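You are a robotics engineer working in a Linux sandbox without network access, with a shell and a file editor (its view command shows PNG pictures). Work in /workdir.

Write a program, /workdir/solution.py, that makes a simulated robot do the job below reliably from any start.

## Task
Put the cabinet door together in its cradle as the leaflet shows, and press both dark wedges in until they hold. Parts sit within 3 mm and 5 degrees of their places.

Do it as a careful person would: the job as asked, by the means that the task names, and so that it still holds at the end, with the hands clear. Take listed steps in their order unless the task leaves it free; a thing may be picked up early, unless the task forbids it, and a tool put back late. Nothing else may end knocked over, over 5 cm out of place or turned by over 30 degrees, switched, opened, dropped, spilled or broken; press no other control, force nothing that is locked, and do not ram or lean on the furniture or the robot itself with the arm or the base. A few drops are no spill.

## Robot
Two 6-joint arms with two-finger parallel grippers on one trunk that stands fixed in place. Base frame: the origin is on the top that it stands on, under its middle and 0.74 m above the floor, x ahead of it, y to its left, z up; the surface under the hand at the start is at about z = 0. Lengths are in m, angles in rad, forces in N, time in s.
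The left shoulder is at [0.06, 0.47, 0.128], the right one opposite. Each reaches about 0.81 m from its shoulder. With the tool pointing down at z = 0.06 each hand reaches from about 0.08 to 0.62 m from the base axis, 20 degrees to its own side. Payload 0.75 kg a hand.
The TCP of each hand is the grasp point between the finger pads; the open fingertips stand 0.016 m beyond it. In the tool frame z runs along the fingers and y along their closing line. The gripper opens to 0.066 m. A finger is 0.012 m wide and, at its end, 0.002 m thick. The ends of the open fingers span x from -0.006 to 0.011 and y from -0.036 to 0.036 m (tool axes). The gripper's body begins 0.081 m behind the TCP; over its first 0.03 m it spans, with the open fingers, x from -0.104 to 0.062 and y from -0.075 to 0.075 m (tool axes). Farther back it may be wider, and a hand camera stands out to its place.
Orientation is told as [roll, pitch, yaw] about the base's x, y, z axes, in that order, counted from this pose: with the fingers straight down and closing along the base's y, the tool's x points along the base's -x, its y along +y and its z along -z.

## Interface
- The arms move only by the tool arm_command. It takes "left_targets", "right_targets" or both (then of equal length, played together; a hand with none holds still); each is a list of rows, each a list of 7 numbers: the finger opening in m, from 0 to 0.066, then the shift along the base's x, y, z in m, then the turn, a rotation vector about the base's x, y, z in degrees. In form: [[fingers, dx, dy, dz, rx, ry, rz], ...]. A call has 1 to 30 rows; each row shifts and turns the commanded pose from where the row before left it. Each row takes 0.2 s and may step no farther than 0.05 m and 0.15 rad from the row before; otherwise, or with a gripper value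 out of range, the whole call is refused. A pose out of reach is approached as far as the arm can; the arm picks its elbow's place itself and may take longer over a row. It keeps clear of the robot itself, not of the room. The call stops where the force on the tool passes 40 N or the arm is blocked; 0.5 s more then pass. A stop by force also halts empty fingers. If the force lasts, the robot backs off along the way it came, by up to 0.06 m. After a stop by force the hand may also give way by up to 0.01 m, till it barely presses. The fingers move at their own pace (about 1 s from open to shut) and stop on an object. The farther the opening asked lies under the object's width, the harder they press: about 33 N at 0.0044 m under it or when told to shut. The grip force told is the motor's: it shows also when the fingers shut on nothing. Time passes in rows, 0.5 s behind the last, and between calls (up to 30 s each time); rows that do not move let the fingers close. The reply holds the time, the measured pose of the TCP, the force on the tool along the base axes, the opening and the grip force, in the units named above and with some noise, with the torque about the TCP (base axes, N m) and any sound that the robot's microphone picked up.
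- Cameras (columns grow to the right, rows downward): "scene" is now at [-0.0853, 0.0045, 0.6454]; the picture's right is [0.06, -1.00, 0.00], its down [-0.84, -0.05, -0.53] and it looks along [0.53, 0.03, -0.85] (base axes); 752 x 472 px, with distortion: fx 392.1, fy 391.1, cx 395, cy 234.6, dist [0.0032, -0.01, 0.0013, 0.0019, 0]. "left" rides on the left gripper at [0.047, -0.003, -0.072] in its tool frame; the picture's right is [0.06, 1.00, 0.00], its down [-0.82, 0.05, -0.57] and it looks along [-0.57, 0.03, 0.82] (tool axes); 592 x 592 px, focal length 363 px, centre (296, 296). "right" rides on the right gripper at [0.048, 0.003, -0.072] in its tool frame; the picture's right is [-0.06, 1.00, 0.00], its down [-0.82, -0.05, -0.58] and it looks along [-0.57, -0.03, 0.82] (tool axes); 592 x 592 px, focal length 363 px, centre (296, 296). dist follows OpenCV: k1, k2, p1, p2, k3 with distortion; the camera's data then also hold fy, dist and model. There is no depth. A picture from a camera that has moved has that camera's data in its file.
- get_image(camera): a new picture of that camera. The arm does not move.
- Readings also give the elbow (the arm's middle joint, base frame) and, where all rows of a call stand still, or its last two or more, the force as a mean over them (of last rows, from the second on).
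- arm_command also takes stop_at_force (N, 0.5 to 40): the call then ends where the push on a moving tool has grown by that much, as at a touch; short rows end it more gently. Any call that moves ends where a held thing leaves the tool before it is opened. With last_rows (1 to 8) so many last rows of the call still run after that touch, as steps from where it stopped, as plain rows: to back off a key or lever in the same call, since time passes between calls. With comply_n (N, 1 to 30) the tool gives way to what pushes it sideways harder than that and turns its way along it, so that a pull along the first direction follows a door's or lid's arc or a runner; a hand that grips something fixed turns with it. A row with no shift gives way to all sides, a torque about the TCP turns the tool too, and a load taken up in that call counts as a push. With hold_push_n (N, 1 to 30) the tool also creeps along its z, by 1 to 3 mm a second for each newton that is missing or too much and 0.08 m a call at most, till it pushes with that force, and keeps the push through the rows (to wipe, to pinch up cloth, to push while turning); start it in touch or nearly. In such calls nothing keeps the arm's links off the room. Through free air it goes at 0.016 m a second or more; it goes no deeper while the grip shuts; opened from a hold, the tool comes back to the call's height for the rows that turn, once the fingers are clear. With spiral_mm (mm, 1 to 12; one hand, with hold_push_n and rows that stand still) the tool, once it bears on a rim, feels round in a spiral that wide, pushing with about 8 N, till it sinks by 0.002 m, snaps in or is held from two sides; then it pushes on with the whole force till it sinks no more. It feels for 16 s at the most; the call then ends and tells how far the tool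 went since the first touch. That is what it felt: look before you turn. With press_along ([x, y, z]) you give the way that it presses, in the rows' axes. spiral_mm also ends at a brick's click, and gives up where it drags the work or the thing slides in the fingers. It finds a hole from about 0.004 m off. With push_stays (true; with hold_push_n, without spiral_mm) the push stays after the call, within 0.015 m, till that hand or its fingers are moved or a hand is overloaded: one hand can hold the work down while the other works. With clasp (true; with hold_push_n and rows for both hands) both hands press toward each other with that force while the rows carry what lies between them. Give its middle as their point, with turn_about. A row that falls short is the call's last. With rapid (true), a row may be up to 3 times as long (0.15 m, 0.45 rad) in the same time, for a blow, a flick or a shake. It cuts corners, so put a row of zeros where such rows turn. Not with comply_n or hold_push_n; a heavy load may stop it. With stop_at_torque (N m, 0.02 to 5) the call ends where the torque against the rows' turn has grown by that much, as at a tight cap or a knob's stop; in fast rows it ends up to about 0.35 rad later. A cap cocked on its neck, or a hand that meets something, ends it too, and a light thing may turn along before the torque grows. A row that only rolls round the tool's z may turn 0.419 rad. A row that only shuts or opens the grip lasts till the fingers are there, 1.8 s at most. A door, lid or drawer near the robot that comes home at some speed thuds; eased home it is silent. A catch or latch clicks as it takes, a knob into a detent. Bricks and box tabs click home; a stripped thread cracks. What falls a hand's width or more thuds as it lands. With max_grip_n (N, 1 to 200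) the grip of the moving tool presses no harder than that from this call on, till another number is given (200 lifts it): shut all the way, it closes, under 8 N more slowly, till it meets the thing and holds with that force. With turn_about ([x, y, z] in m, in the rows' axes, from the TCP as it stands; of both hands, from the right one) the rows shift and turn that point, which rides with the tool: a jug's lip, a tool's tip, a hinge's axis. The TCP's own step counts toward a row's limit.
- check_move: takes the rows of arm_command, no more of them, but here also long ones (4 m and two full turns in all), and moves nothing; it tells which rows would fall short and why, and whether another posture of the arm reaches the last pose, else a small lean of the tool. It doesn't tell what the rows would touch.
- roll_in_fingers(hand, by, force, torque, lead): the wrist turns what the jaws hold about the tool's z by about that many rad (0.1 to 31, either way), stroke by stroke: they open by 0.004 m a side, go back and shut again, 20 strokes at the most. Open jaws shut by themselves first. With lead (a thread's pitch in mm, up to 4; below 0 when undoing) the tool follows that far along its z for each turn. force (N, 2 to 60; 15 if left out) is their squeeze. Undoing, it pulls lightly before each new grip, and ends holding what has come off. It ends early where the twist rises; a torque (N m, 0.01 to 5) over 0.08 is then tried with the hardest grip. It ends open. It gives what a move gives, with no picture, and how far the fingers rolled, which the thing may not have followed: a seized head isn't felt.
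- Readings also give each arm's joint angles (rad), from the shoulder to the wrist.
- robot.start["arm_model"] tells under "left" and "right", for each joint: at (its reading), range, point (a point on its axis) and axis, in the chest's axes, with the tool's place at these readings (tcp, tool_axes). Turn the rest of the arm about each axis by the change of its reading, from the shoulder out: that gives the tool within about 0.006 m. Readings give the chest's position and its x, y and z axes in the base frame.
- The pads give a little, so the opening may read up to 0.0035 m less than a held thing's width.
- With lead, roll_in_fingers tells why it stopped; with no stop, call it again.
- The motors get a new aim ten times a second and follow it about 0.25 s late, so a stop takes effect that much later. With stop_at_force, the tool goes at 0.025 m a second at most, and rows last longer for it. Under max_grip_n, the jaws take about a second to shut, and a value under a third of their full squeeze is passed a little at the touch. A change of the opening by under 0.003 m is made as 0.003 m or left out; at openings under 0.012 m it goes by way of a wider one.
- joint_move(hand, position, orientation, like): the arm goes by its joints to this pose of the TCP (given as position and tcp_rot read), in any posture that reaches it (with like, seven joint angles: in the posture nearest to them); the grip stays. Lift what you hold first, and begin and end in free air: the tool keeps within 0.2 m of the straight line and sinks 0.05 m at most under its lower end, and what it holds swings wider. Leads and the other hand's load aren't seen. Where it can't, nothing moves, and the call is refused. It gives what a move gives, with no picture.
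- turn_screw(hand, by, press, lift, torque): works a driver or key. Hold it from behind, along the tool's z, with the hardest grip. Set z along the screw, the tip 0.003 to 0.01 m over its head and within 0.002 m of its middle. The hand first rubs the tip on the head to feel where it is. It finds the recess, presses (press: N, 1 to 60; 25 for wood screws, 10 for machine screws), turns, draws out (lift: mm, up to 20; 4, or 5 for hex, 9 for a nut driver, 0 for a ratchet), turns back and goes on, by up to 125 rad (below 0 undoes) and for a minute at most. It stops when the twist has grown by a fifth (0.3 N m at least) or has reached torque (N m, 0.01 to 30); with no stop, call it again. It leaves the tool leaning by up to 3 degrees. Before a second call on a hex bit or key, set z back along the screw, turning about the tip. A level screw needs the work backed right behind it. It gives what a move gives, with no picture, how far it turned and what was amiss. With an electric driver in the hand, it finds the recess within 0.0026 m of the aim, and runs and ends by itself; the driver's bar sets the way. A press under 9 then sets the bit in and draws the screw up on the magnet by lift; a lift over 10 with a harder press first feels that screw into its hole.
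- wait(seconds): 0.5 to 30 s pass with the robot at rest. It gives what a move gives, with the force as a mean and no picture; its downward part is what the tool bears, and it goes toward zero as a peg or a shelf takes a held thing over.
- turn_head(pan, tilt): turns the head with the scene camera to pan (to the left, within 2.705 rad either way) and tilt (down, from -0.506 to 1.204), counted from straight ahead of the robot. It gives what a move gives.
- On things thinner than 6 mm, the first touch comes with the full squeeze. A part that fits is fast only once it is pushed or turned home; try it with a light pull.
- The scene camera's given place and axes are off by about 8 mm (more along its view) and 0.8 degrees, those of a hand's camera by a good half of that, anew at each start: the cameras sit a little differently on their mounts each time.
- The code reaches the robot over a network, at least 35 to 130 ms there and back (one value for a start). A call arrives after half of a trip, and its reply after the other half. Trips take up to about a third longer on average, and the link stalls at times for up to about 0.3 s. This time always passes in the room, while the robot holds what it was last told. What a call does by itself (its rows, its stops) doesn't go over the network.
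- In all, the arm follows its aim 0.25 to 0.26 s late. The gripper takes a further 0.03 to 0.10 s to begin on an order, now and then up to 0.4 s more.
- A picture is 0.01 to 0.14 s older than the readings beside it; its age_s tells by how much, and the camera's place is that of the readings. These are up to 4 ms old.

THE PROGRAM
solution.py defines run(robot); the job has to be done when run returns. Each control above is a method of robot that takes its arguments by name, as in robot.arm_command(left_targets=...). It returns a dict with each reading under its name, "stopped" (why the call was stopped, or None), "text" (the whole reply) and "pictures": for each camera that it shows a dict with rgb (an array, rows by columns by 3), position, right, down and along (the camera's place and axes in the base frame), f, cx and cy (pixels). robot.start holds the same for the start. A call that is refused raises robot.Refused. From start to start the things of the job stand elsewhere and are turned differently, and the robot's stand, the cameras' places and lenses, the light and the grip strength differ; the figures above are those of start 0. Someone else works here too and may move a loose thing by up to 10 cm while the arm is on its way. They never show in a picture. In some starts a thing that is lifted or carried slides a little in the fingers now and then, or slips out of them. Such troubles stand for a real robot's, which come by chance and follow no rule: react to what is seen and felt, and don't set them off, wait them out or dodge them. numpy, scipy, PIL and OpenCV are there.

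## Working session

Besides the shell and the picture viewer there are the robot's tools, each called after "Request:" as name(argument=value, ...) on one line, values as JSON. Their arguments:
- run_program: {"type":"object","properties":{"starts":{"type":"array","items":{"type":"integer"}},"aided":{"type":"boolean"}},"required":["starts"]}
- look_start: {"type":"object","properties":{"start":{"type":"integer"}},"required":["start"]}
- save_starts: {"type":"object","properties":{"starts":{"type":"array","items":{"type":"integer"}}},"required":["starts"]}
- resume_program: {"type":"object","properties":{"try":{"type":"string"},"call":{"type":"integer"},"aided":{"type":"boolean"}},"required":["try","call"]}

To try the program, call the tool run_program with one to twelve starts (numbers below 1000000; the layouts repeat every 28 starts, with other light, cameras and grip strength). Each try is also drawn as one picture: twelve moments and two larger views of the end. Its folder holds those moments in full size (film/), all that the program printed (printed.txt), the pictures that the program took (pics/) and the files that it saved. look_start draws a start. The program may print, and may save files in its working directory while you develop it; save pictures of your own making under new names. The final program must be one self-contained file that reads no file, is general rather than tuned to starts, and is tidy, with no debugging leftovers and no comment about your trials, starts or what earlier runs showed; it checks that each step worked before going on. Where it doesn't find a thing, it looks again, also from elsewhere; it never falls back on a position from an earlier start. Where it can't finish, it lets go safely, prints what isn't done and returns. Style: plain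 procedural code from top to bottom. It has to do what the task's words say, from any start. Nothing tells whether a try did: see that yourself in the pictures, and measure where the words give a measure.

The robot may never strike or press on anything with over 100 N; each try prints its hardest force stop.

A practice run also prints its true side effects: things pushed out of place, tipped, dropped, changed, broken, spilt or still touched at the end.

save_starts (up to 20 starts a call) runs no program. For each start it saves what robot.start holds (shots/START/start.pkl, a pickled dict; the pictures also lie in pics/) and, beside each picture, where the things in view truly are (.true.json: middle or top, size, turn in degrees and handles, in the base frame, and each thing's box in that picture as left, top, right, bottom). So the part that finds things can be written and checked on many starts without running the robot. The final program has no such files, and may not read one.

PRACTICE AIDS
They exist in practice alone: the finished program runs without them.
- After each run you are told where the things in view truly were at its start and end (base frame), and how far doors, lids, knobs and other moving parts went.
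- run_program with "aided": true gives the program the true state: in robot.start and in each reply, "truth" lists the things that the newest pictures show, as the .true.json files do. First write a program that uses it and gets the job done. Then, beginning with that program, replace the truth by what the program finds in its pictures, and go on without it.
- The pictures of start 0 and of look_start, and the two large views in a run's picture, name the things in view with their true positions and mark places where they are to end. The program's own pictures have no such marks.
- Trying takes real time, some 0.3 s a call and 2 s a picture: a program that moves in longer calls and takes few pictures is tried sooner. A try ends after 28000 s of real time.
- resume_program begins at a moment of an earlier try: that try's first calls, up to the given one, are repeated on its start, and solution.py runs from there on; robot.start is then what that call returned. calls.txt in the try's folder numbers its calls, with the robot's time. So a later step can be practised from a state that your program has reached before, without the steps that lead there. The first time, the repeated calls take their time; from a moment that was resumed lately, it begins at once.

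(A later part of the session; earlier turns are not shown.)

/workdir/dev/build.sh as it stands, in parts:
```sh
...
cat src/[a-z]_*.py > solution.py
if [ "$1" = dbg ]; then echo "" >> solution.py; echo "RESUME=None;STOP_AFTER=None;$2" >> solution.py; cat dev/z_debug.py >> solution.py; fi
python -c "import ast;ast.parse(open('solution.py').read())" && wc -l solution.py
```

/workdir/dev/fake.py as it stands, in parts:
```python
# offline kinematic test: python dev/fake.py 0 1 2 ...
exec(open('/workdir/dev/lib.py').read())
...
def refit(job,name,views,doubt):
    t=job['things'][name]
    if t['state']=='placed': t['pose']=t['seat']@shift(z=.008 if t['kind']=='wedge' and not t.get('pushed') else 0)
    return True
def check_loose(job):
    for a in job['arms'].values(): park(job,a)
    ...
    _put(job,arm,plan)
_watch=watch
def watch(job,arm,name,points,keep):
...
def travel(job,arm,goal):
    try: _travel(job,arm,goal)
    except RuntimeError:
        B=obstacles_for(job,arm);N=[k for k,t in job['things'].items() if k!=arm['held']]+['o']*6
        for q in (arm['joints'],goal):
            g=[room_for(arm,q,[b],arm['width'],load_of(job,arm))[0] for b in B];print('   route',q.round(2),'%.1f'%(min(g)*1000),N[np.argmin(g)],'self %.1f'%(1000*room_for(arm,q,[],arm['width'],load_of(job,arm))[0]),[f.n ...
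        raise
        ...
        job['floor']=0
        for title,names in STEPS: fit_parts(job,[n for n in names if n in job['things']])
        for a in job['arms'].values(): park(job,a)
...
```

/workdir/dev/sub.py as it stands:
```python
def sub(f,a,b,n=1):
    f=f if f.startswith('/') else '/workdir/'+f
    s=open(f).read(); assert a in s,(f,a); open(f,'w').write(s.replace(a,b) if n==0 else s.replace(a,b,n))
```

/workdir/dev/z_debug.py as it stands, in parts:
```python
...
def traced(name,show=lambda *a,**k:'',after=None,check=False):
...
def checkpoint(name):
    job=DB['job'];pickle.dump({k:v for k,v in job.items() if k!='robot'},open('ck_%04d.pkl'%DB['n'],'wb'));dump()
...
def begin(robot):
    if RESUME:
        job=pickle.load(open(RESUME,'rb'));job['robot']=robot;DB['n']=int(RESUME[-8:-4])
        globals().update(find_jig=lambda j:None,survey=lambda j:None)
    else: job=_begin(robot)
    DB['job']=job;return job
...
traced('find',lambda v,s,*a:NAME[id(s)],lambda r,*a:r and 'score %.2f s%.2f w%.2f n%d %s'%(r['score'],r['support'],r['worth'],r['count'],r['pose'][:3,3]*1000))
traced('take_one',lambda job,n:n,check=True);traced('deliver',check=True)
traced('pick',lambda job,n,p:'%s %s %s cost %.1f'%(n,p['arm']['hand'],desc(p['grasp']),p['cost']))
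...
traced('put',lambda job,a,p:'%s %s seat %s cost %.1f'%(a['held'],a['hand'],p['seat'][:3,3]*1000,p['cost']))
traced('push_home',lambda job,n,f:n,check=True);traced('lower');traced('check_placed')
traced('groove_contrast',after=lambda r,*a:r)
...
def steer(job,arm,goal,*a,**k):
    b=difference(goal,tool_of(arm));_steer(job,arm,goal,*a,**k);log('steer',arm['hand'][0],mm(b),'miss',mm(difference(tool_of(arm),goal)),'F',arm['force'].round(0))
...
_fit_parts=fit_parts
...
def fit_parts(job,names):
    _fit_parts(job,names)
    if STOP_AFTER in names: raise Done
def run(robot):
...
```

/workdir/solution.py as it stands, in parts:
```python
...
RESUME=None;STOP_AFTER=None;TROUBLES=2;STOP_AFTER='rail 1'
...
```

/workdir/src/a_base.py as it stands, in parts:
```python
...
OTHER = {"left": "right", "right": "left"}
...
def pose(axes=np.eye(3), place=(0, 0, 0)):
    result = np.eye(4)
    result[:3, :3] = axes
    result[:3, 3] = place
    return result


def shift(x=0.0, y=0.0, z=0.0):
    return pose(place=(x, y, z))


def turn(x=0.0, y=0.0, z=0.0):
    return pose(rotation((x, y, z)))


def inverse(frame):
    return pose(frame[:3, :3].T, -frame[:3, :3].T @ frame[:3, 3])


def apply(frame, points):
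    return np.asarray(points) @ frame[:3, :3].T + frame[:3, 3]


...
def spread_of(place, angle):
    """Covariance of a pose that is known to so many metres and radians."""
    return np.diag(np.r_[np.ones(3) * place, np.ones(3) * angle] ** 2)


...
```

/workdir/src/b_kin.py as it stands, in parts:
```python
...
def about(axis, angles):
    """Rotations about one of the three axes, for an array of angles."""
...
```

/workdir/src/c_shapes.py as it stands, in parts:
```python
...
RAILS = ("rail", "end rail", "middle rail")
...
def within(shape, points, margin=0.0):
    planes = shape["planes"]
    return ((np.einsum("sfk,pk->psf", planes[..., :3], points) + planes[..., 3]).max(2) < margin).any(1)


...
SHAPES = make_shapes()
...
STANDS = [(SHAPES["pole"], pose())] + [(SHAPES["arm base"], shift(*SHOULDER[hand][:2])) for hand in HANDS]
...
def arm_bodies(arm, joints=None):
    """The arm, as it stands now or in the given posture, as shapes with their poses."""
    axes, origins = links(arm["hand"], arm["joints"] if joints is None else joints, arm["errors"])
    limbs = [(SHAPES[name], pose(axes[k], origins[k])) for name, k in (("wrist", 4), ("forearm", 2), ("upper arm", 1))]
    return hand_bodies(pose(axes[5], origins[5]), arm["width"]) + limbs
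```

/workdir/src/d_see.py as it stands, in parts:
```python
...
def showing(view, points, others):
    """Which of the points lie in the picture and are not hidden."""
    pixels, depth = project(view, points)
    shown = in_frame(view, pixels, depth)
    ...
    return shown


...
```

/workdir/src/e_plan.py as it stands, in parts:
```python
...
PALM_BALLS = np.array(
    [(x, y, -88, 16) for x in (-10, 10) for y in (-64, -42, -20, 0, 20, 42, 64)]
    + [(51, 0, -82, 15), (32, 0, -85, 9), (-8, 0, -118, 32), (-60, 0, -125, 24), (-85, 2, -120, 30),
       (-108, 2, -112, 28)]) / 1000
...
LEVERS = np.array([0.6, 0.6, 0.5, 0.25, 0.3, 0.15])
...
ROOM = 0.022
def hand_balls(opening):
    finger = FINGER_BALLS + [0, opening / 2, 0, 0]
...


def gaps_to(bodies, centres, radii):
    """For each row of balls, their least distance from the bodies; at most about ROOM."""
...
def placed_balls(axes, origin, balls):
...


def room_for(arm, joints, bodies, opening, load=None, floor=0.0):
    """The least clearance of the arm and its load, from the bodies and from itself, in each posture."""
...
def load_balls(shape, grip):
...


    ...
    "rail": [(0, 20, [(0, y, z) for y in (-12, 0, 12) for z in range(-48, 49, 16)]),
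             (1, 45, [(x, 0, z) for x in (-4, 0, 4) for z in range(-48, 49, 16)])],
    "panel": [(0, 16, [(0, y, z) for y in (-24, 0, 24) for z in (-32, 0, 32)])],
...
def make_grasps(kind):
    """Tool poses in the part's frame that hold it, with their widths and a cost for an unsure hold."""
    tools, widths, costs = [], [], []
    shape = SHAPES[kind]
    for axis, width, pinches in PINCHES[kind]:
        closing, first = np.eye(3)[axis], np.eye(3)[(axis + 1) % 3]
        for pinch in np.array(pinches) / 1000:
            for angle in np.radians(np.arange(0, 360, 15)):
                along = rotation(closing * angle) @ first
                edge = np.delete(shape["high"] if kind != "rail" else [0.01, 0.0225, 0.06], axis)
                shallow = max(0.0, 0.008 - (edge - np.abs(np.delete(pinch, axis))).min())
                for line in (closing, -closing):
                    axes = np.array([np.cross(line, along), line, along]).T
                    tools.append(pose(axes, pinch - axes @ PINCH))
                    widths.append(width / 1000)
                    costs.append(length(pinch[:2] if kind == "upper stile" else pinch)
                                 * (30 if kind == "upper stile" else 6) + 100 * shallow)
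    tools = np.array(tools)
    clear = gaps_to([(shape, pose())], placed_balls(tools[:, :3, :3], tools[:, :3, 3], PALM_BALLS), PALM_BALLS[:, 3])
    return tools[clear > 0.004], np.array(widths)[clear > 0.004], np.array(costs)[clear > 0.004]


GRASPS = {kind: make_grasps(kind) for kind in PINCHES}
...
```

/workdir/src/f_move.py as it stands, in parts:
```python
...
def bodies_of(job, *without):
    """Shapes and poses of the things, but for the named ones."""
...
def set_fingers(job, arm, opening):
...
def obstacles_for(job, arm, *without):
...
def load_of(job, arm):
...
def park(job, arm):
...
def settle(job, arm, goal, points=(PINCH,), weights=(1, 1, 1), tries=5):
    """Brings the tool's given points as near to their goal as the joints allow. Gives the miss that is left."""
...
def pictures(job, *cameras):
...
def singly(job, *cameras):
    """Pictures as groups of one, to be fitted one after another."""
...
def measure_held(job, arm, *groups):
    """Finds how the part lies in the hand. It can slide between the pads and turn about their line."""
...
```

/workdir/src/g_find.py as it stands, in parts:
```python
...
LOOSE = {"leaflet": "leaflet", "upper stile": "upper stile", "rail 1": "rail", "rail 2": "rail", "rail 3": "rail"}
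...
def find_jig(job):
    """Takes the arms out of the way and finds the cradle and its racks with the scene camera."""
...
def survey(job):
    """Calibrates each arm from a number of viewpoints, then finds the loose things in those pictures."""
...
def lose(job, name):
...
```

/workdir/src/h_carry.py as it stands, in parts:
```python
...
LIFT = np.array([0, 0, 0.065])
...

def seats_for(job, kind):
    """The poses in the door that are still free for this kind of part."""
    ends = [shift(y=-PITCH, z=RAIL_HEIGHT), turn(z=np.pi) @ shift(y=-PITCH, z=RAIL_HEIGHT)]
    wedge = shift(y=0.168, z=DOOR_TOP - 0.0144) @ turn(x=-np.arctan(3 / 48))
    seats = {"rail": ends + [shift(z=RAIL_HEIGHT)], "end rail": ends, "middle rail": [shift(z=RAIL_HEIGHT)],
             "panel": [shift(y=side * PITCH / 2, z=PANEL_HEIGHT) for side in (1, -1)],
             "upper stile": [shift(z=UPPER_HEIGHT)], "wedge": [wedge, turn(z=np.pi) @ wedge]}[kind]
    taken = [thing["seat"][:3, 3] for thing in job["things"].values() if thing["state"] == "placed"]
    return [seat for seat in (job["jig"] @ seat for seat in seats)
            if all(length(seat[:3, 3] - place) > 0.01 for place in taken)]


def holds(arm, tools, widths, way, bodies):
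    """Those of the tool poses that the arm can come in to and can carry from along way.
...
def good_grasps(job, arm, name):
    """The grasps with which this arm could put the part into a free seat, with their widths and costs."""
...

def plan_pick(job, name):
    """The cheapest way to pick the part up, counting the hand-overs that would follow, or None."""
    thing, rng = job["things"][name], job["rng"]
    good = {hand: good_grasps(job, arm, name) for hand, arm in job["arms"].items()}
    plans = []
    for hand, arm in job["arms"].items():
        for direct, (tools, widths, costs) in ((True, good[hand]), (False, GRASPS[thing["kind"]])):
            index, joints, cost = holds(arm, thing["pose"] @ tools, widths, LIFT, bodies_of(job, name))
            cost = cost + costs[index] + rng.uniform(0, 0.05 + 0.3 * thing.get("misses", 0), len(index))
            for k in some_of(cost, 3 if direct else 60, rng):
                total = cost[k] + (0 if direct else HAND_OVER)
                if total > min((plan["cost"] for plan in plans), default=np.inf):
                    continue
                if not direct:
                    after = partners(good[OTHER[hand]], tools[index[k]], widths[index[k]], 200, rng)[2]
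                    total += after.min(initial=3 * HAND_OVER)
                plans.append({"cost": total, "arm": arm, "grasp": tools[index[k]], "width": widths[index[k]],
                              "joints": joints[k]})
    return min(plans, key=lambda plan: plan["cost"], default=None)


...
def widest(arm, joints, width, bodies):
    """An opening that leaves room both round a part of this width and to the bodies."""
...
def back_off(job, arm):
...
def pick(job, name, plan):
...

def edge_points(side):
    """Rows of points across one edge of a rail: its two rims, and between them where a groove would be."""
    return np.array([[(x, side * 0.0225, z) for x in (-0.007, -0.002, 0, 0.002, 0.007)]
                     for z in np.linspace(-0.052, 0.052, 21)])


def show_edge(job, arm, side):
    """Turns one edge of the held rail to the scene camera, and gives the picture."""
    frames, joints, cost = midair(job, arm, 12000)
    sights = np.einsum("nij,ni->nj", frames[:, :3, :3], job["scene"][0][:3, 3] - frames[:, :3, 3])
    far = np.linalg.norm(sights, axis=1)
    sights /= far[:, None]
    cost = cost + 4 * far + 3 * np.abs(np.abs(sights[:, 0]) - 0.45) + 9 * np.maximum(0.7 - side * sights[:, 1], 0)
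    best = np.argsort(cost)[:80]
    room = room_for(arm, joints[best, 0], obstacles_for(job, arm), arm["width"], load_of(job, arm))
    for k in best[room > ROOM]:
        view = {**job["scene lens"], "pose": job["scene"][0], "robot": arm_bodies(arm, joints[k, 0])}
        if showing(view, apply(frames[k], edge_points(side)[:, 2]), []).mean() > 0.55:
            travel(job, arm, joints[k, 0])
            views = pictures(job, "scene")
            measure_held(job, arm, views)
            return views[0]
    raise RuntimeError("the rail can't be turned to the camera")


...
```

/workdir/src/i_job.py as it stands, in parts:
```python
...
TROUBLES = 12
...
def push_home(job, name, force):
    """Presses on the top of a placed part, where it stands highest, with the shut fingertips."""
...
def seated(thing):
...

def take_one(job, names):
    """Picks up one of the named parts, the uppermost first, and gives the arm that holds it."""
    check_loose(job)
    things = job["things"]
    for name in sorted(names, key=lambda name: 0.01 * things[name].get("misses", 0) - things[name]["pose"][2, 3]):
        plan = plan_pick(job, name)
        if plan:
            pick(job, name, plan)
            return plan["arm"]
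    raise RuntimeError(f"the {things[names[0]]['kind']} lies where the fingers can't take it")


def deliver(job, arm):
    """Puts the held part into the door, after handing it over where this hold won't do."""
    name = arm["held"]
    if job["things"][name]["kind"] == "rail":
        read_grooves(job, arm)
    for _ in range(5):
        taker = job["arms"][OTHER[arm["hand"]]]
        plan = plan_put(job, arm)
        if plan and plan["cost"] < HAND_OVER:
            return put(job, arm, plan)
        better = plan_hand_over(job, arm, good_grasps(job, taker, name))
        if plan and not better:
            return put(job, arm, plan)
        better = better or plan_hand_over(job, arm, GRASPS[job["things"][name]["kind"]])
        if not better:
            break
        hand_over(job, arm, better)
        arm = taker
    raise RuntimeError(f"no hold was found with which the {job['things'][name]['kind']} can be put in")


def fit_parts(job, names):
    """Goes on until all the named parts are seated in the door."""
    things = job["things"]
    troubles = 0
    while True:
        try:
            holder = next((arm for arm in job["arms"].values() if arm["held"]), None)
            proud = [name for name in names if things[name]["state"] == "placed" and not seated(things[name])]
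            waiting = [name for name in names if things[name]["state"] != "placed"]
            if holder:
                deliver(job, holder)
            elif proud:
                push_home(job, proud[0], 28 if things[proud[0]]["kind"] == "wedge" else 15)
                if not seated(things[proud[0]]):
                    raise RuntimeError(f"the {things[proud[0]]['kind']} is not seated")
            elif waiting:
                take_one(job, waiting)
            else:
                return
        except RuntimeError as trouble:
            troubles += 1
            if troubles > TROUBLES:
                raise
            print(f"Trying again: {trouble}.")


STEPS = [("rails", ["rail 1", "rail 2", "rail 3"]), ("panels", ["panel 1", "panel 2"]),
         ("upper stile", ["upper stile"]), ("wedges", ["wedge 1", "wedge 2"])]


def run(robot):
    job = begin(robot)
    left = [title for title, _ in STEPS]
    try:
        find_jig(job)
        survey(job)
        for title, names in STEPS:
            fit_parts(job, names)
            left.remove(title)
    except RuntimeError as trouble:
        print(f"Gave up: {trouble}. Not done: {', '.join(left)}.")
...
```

View /workdir/v/a.png

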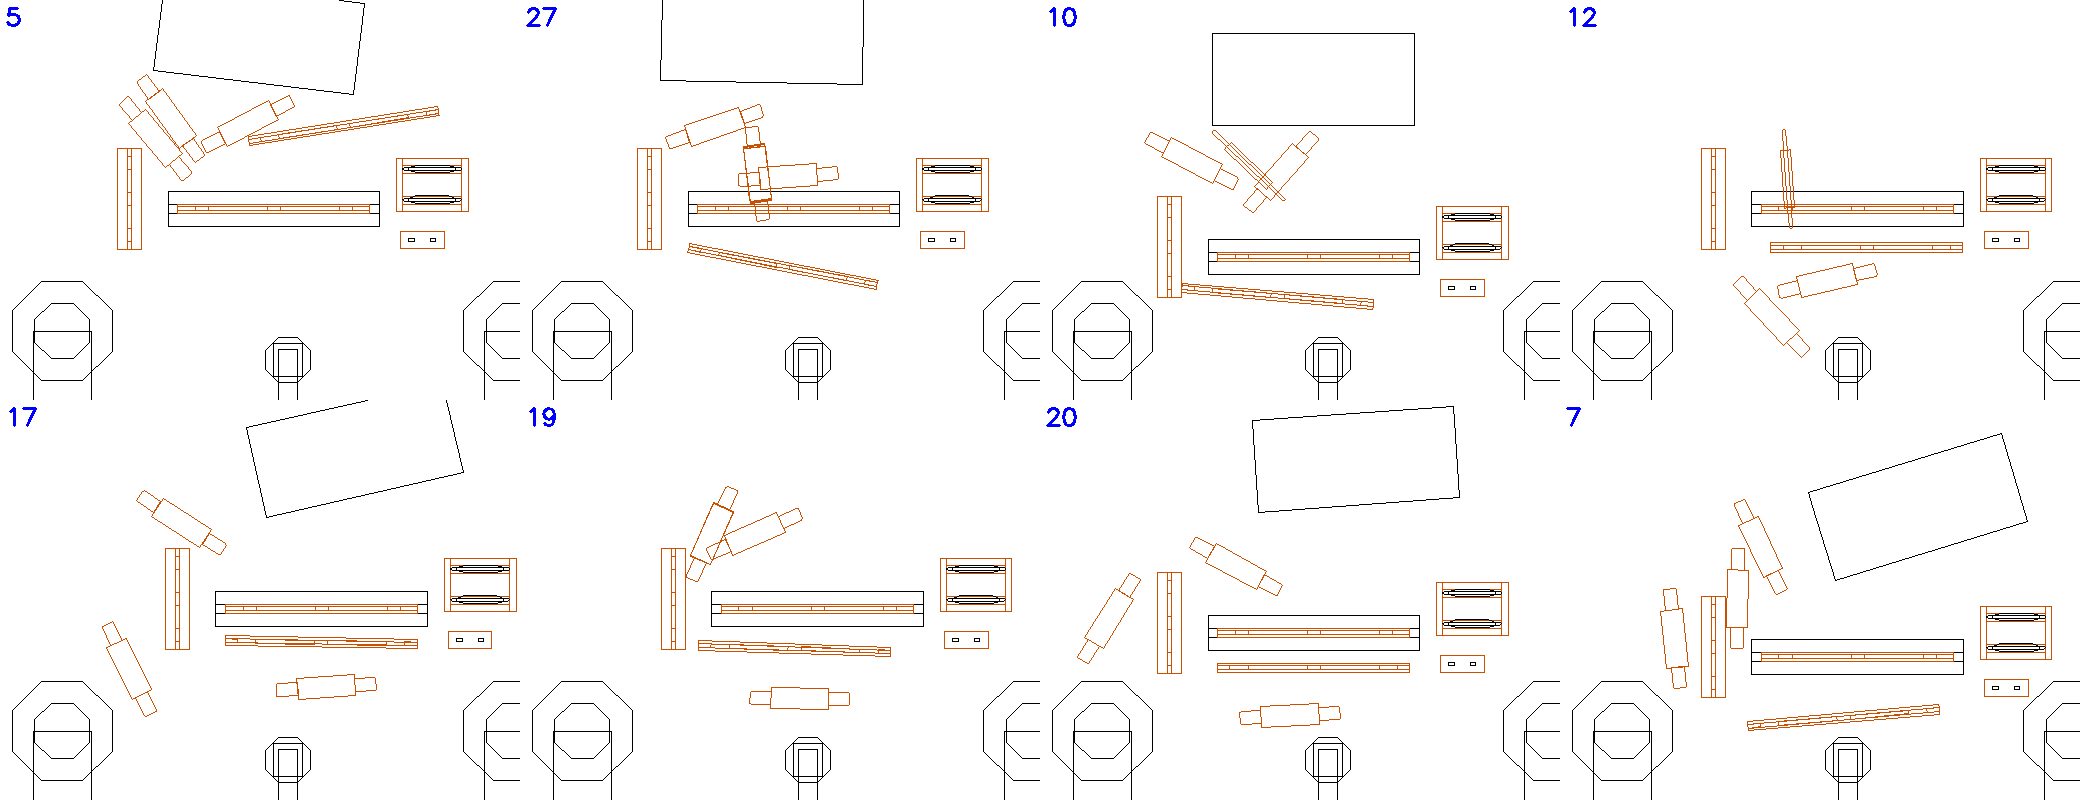

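```bash
cd /workdir; python - <<'E'
exec(open('/workdir/dev/sub.py').read())
f='src/e_plan.py'
sub(f,'''             (1, 45, [(x, 0, z) for x in (-4, 0, 4) for z in range(-48, 49, 16)])],''','''             (1, 45, [(x, 0, z) for x in (-4, 0, 4) for z in range(-48, 49, 16)]),
             (1, 27, [(x, 0, z) for x in (-1.5, 1.5) for z in (-76, 76)])],''')
sub(f,'''                edge = np.delete(shape["high"] if kind != "rail" else [0.01, 0.0225, 0.06], axis)
                shallow = max(0.0, 0.008 - (edge - np.abs(np.delete(pinch, axis))).min())
''','''                shallow = max(0.0, 0.008 - np.delete(shape["high"] - np.abs(pinch), axis).min())
''')
sub(f,'''* (30 if kind == "upper stile" else 6) + 100 * shallow)
    tools = np.array(tools)
    clear = gaps_to([(shape, pose())], placed_balls(tools[:, :3, :3], tools[:, :3, 3], PALM_BALLS), PALM_BALLS[:, 3])
    return tools[clear > 0.004], np.array(widths)[clear > 0.004], np.array(costs)[clear > 0.004]
''','''* (30 if kind == "upper stile" else 6) + 100 * shallow + (width == 27))
    tools, widths, costs = np.array(tools), np.array(widths), np.array(costs)
    clear = np.zeros(len(tools), bool)
    for width in np.unique(widths):
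        balls, these = hand_balls(width + 0.01), tools[widths == width]
        clear[widths == width] = gaps_to([(shape, pose())], placed_balls(these[:, :3, :3], these[:, :3, 3], balls),
                                         balls[:, 3]) > 0.0032
    return tools[clear], widths[clear], costs[clear]
''')
f='src/h_carry.py'
sub(f,'''def seats_for(job, kind):
    """The poses in the door that are still free for this kind of part."""''','''def seats_for(job, kind):
    """The poses in the door that are still free for this kind of part."""''')
sub(f,'''    best = np.argsort(cost)[:80]
    room = room_for(arm, joints[best, 0], obstacles_for(job, arm), arm["width"], load_of(job, arm))
    for k in best[room > ROOM]:
        view = {**job["scene lens"], "pose": job["scene"][0], "robot": arm_bodies(arm, joints[k, 0])}
        if showing(view, apply(frames[k], edge_points(side)[:, 2]), []).mean() > 0.55:
            travel(job, arm, joints[k, 0])
            views = pictures(job, "scene")
            measure_held(job, arm, views)
            return views[0]
    raise RuntimeError("the rail can't be turned to the camera")
''','''    best = np.argsort(cost)[:250]
    best = best[room_for(arm, joints[best, 0], obstacles_for(job, arm), arm["width"], load_of(job, arm)) > ROOM]
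    if not len(best):
        raise RuntimeError("the rail can't be turned to the camera")
    for k in best:
        view = {**job["scene lens"], "pose": job["scene"][0], "robot": arm_bodies(arm, joints[k, 0])}
        shown = showing(view, apply(frames[k], edge_points(side)).reshape(-1, 3), []).reshape(-1, 5).all(1)
        cost[k] += 10 * max(0.55 - shown.mean(), 0)
    travel(job, arm, joints[best[cost[best].argmin()], 0])
    views = pictures(job, "scene")
    measure_held(job, arm, views)
    return views[0]
''')
sub(f,'''9 * np.maximum(0.7 - side * sights[:, 1], 0)''','''9 * np.maximum(0.6 - side * sights[:, 1], 0)''')
sub(f,'''(-0.007, -0.002, 0, 0.002, 0.007)''','''(-0.007, -0.0025, 0, 0.0025, 0.007)''')
sub(f,'''def plan_pick(job, name):
    """The cheapest way to pick the part up, counting the hand-overs that would follow, or None."""
    thing, rng = job["things"][name], job["rng"]
    good = {hand: good_grasps(job, arm, name) for hand, arm in job["arms"].items()}
''','''def plan_pick(job, name, onward=True):
    """The cheapest way to pick the part up, counting the hand-overs on its way into the door, or None."""
    thing, rng = job["things"][name], job["rng"]
    good = {hand: good_grasps(job, arm, name) if onward else GRASPS[thing["kind"]] for hand, arm in job["arms"].items()}
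''')
sub(f,'''def edge_points(side):''','''def door_to_come(job, kind):
    """The parts that will stand in the cradle by the time that this kind of part is wanted."""
    kinds = ("rail", "panel") if kind == "upper stile" else ("rail",)
    return [(SHAPES[each], seat) for each in kinds for seat in seats_for(job, each)]


def set_down(job, arm):
    """Lays the held part on a free spot of the table, where it can be taken again beside the growing door."""
    name, rng, count = arm["held"], job["rng"], 6000
    thing = job["things"][name]
    shape = SHAPES[thing["kind"]]
    rests = np.array([pose()] if thing["kind"] == "upper stile" else
                     [turn(*way * np.pi / 2) for way in np.vstack([np.eye(3)[:2], -np.eye(3)[:2]])])
    frames = rests[rng.integers(len(rests), size=count)]
    frames[:, :3, :3] = about(2, rng.uniform(-np.pi, np.pi, count)) @ frames[:, :3, :3]
    frames[:, :2, 3] = rng.uniform((0.05, -0.3), (0.55, 0.4), (count, 2))
    frames[:, 2, 3] = np.abs(frames[:, 2, :3]) @ shape["high"]
    bodies = bodies_of(job, name) + door_to_come(job, thing["kind"])
    rim = load_balls(shape, pose())
    room = gaps_to(bodies + STANDS, placed_balls(frames[:, :3, :3], frames[:, :3, 3], rim), rim[:, 3])
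    frames, room = frames[room > 0.012], room[room > 0.012]
    index, joints, cost = holds(arm, frames @ inverse(arm["grip"]), np.full(len(frames), arm["width"] + 0.01), LIFT, bodies)
    if not len(index):
        raise RuntimeError(f"there is no free spot for the {thing['kind']}")
    cost = cost - 40 * room[index] + 0.5 * np.abs(joints[:, 1] - arm["joints"]) @ LEVERS
    frame, joints = frames[index[cost.argmin()]], joints[cost.argmin()]
    park(job, job["arms"][OTHER[arm["hand"]]])
    travel(job, arm, joints[-1])
    measure_held(job, arm, *singly(job, arm["hand"], "scene"))
    settle(job, arm, shift(z=0.008) @ frame @ inverse(arm["grip"]), tries=1)
    steer(job, arm, shift(z=-0.003) @ frame @ inverse(arm["grip"]))
    arm["held"] = None
    thing.update(state="loose", pose=frame)
    set_fingers(job, arm, widest(arm, joints[:2], arm["width"], bodies_of(job, name)))
    back_off(job, arm)
    if not refit(job, name, singly(job, arm["hand"], "scene"), spread_of(0.002, 0.015)):
        lose(job, name)


def edge_points(side):''')
f='src/i_job.py'
s=open(f).read()
a=s.index('def take_one(');b=s.index('def deliver(')
s=s[:a]+'''def lying_on(job, name):
    """The loose things that would be lifted along with this one."""
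    thing = job["things"][name]
    points = apply(thing["pose"], SHAPES[thing["kind"]]["points"])
    lifted = np.vstack([points + [0, 0, lift] for lift in (0.008, 0.02, 0.035)])
    return [other for other, loose in job["things"].items()
            if other != name and loose["state"] == "loose" and loose["pose"][2, 3] > thing["pose"][2, 3] - 0.005
            and loose["kind"] in RAILS and within(SHAPES["rail"], apply(inverse(loose["pose"]), lifted), -0.002).any()]


def hemmed_in(job, name):
    """Whether the growing door would keep the hands from taking this part well."""
    thing = job["things"][name]
    tools, widths, costs = GRASPS[thing["kind"]]
    around, least = bodies_of(job, *(other for other in LOOSE if other != "leaflet")), []
    for bodies in (around, around + door_to_come(job, thing["kind"])):
        found = [holds(arm, thing["pose"] @ tools, widths, LIFT, bodies) for arm in job["arms"].values()]
        least.append(min((cost + costs[index]).min(initial=9) for index, _, cost in found))
    return least[1] > least[0] + 0.4


def take_one(job, names, onward=True):
    """Picks up one of the named parts, the uppermost first."""
    things = job["things"]
    for name in sorted(names, key=lambda name: 0.01 * things[name].get("misses", 0) + len(lying_on(job, name))
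                       - things[name]["pose"][2, 3]):
        plan = plan_pick(job, name, onward)
        if plan:
            return pick(job, name, plan)
    raise RuntimeError(f"the {things[names[0]]['kind']} lies where the fingers can't take it")


def clear_cradle(job):
    """One step toward moving aside the parts that the growing door would hem in. Gives True once there are none."""
    holder = next((arm for arm in job["arms"].values() if arm["held"]), None)
    if holder:
        return set_down(job, holder)
    check_loose(job)
    names = [name for name in LOOSE if name != "leaflet" and not job["things"][name].get("moved") and hemmed_in(job, name)]
    if not names:
        return True
    take_one(job, names + [other for name in names for other in lying_on(job, name)], onward=False)


'''+s[b:]
a=s.index('def fit_parts(')
s=s[:a]+'''def fit_parts(job, names):
    """One step toward seating the named parts in the door. Gives True once they all are."""
    things = job["things"]
    holder = next((arm for arm in job["arms"].values() if arm["held"]), None)
    proud = [name for name in names if things[name]["state"] == "placed" and not seated(things[name])]
    waiting = [name for name in names if things[name]["state"] != "placed"]
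    if holder:
        deliver(job, holder)
    elif proud:
        push_home(job, proud[0], 28 if things[proud[0]]["kind"] == "wedge" else 15)
        if not seated(things[proud[0]]):
            raise RuntimeError(f"the {things[proud[0]]['kind']} is not seated")
    elif waiting:
        check_loose(job)
        take_one(job, waiting)
    return not (holder or proud or waiting)


def persist(step, job, *arguments):
    """Repeats a step until it tells that its work is done, and begins it anew after a trouble."""
    troubles = 0
    while True:
        try:
            if step(job, *arguments):
                return
        except RuntimeError as trouble:
            troubles += 1
            if troubles > TROUBLES:
                raise
            print(f"Trying again: {trouble}.")


STEPS = [("rails", ["rail 1", "rail 2", "rail 3"]), ("panels", ["panel 1", "panel 2"]),
         ("upper stile", ["upper stile"]), ("wedges", ["wedge 1", "wedge 2"])]


def run(robot):
    job = begin(robot)
    left = [title for title, _ in STEPS]
    try:
        find_jig(job)
        survey(job)
        persist(clear_cradle, job)
        for title, names in STEPS:
            persist(fit_parts, job, names)
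            left.remove(title)
    except RuntimeError as trouble:
        print(f"Gave up: {trouble}. Not done: {', '.join(left)}.")
    for arm in job["arms"].values():
        park(job, arm)
'''
open(f,'w').write(s)
sub('src/h_carry.py','thing.update(state="loose", pose=frame)','thing.update(state="loose", pose=frame, moved=True)')
sub('dev/fake.py',"for title,names in STEPS: fit_parts(job,[n for n in names if n in job['things']])","LOOSE={k:0 for k in job['things'] if k[:4] in('leaf','uppe') or k in('rail 1','rail 2','rail 3')};persist(clear_cradle,job)\n        for title,names in STEPS: persist(fit_parts,job,[n for n in names if n in job['things']])")
sub('dev/fake.py',"_watch=watch","_sd=set_down\ndef set_down(job,arm):\n    n=arm['held'];_sd(job,arm);OUT.append('{down %s %s}'%(n,job['things'][n]['pose'][:3,3].round(2)))\n_watch=watch")
sub('dev/z_debug.py',"""    _fit_parts(job,names)
    if STOP_AFTER in names: raise Done""","""    if not RESUME or DB['n']>int(RESUME[-8:-4]) or any(job['things'][n]['state']!='placed' or not seated(job['things'][n]) for n in names): checkpoint('fit')
    r=_fit_parts(job,names)
    if r and STOP_AFTER in names: raise Done
    return r""")
sub('dev/z_debug.py',"traced('take_one',lambda job,n:n,check=True);traced('deliver',check=True)","traced('take_one',lambda job,n,**k:n);traced('deliver');traced('set_down')")
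sub('dev/z_debug.py',"lambda job,n,f:n,check=True)","lambda job,n,f:n)")
sub('dev/z_debug.py',"survey=lambda j:None)","survey=lambda j:None,clear_cradle=lambda j:True)")
E
export OMP_NUM_THREADS=1 OPENBLAS_NUM_THREADS=1; (timeout 560 python dev/fake.py 5 27 10 12 17 3 > /tmp/f1.txt 2>&1 &  timeout 560 python dev/fake.py 19 20 26 15 7 > /tmp/f2.txt 2>&1; wait); cat /tmp/f1.txt /tmp/f2.txt | cut -c1-330
```

```text
5 [0.315 0.03 ] 14 pen-0.00 L(2.0) [end 0.15 0.1] L(0.5) [mid 0.00 0.1] L(1.5) R> [end -0.15 0.1] R(0.6) [pan -0.07 0.3] R(1.4) L> [pan 0.07 0.0] R(0.0) [upp 0.00 0.0] R(0.4) [wed -0.17 0.0] R(3.7) L> [wed 0.17 0.5] | cpu 12 calls 466 pics 145 t 540
Trying again: there is no free spot for the rail.
27 [0.315 0.03 ] 14 pen-0.00 L(0.0) FAIL there is no free spot for the rail | cpu 5 calls 16 pics 4 t 21
10 [0.215 0.03 ] 14 pen-0.13 R(0.0) {down upper stile [ 0.52 -0.25  0.02]} L(0.1) [end -0.15 0.1] L(0.5) R> [mid 0.00 0.0] L(0.5) [end 0.15 0.1] R(0.4) [pan -0.07 0.2] R(1.4) L> [pan 0.07 0.0] R(0.0) [upp 0.00 0.0] R(0.4) [wed -0.17 0.0] L(2.5) [wed 0.17 0.1] | cpu 17 calls 479 pics 148 t 558
12 [ 0.315 -0.02 ] 13 pen-0.25 R(0.0) {down upper stile [ 0.48 -0.17  0.02]} L(0.1) [end 0.15 0.1] R(0.5) L> [end -0.15 0.0] L(0.5) [mid 0.00 0.1] R(0.2) [pan -0.07 0.0] R(1.8) L> [pan 0.07 0.3] R(0.0) [upp 0.00 0.0] R(0.4) [wed -0.17 0.0] R(0.5) [wed 0.17 0.0] | cpu 15 calls 460 pics 148 t 519
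17 [ 0.315 -0.07 ] 14 pen-0.00 R(0.0) {down upper stile [ 0.45 -0.22  0.02]} R(0.4) [end 0.15 0.1] L(0.5) [mid 0.00 0.1] L(1.7) R> [end -0.15 0.0] R(0.3) [pan -0.08 0.0] R(2.0) L> [pan 0.07 0.6] R(0.0) [upp 0.00 0.0] R(0.4) [wed -0.17 0.1] R(0.5) [wed 0.17 0.1] | cpu 15 calls 475 pics 148 t 557
   route [ 0.  -0.6  1.6  0.   1.9  0. ] 32.0 cradle self 32.0 ['fit_parts', 'take_one', 'pick']
   route [ 1.18  0.33  2.04 -0.35  1.77  2.87] 13.0 upper stile self 14.2 ['fit_parts', 'take_one', 'pick']
Trying again: no free way for the right arm.
3 [ 0.265 -0.02 ] 14 pen-0.24 L(0.9) R> [mid 0.00 0.0] R(0.6) L> [end 0.15 0.0] L(1.8) R> [end -0.15 0.0] R(0.2) [pan -0.07 0.0] R(1.4) L> [pan 0.07 0.0] L(0.0) [upp 0.00 0.0] R(0.4) [wed -0.17 0.0] R(1.0) [wed 0.17 0.0] | cpu 16 calls 484 pics 150 t 562
19 [ 0.315 -0.02 ] 13 pen-0.01 L(0.0) {down upper stile [ 0.2  -0.01  0.02]} L(0.3) [mid 0.00 0.1] L(0.5) R> [end -0.15 0.0] L(0.5) R> [end 0.15 0.3] R(0.3) [pan -0.07 0.0] R(1.8) L> [pan 0.07 0.3] R(0.0) [upp 0.00 0.0] R(0.4) [wed -0.17 0.0] R(0.5) [wed 0.17 0.0] | cpu 15 calls 489 pics 153 t 562
20 [0.265 0.03 ] 14 pen-0.00 L(0.0) {down upper stile [0.16 0.1  0.02]} L(0.5) [end 0.15 0.1] L(0.4) [mid 0.00 0.1] L(1.7) R> [end -0.15 0.0] R(0.2) [pan -0.07 0.0] R(1.4) L> [pan 0.07 0.0] L(0.0) [upp 0.00 0.0] R(0.4) [wed -0.17 0.0] R(1.5) [wed 0.17 0.9] | cpu 15 calls 472 pics 148 t 551
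26 [0.315 0.03 ] 14 pen-0.01 L(0.3) R> [end -0.15 0.1] L(0.5) [mid 0.00 0.1] L(0.5) R> L> [end 0.15 0.0] R(0.7) [pan -0.07 0.3] R(1.4) L> [pan 0.07 0.0] L(0.0) [upp 0.00 0.0] R(0.4) [wed -0.17 0.0] R(3.7) L> [wed 0.17 0.5] | cpu 15 calls 514 pics 155 t 601
15 [0.315 0.03 ] 14 pen-0.00 L(0.1) R> [end -0.15 0.0] L(0.5) R> [end 0.15 0.0] R(1.2) [mid 0.00 0.1] R(0.6) [pan -0.07 0.3] R(1.4) L> [pan 0.07 0.0] L(0.0) [upp 0.00 0.0] R(0.4) [wed -0.17 0.0] R(3.7) L> [wed 0.17 0.5] | cpu 12 calls 486 pics 150 t 558
7 [ 0.215 -0.02 ] 14 pen-0.00 L(0.6) [end 0.15 0.1] L(0.9) [mid 0.00 0.1] L(1.8) R> [end -0.15 0.0] R(0.3) [pan -0.07 0.0] R(1.5) L> [pan 0.07 0.1] L(1.0) [upp 0.00 0.0] R(0.4) [wed -0.17 0.0] R(0.9) [wed 0.17 0.3] | cpu 11 calls 442 pics 140 t 510
```

```bash
cd /workdir; ls; wc -l src/*.py dev/*.py; cat dev/build.sh
```

```text
dev
pics
runs
shots
solution.py
src
start0
v
    80 src/a_base.py
   107 src/b_kin.py
   156 src/c_shapes.py
   383 src/d_see.py
   184 src/e_plan.py
   358 src/f_move.py
   157 src/g_find.py
   292 src/h_carry.py
   266 src/i_job.py
    44 dev/ba.py
    49 dev/ba2.py
    27 dev/cal1.py
    40 dev/cal2.py
    23 dev/e1.py
    31 dev/e2.py
    46 dev/e3.py
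    29 dev/e4.py
    42 dev/e5.py
   108 dev/fake.py
    23 dev/fric.py
    63 dev/geo0.py
    16 dev/kin0.py
    35 dev/lib.py
    16 dev/mont.py
    22 dev/ov.py
    19 dev/rect.py
     3 dev/sub.py
   179 dev/vis0.py
    53 dev/xlib.py
    94 dev/z_debug.py
    17 dev/zoom.py
  2962 total
#!/bin/bash
# build.sh            -> clean solution.py ; build.sh dbg [extra python line] -> with debug layer
cd /workdir
cat src/[a-z]_*.py > solution.py
if [ "$1" = dbg ]; then echo "" >> solution.py; echo "RESUME=None;STOP_AFTER=None;$2" >> solution.py; cat dev/z_debug.py >> solution.py; fi
python -c "import ast;ast.parse(open('solution.py').read())" && wc -l solution.py
```

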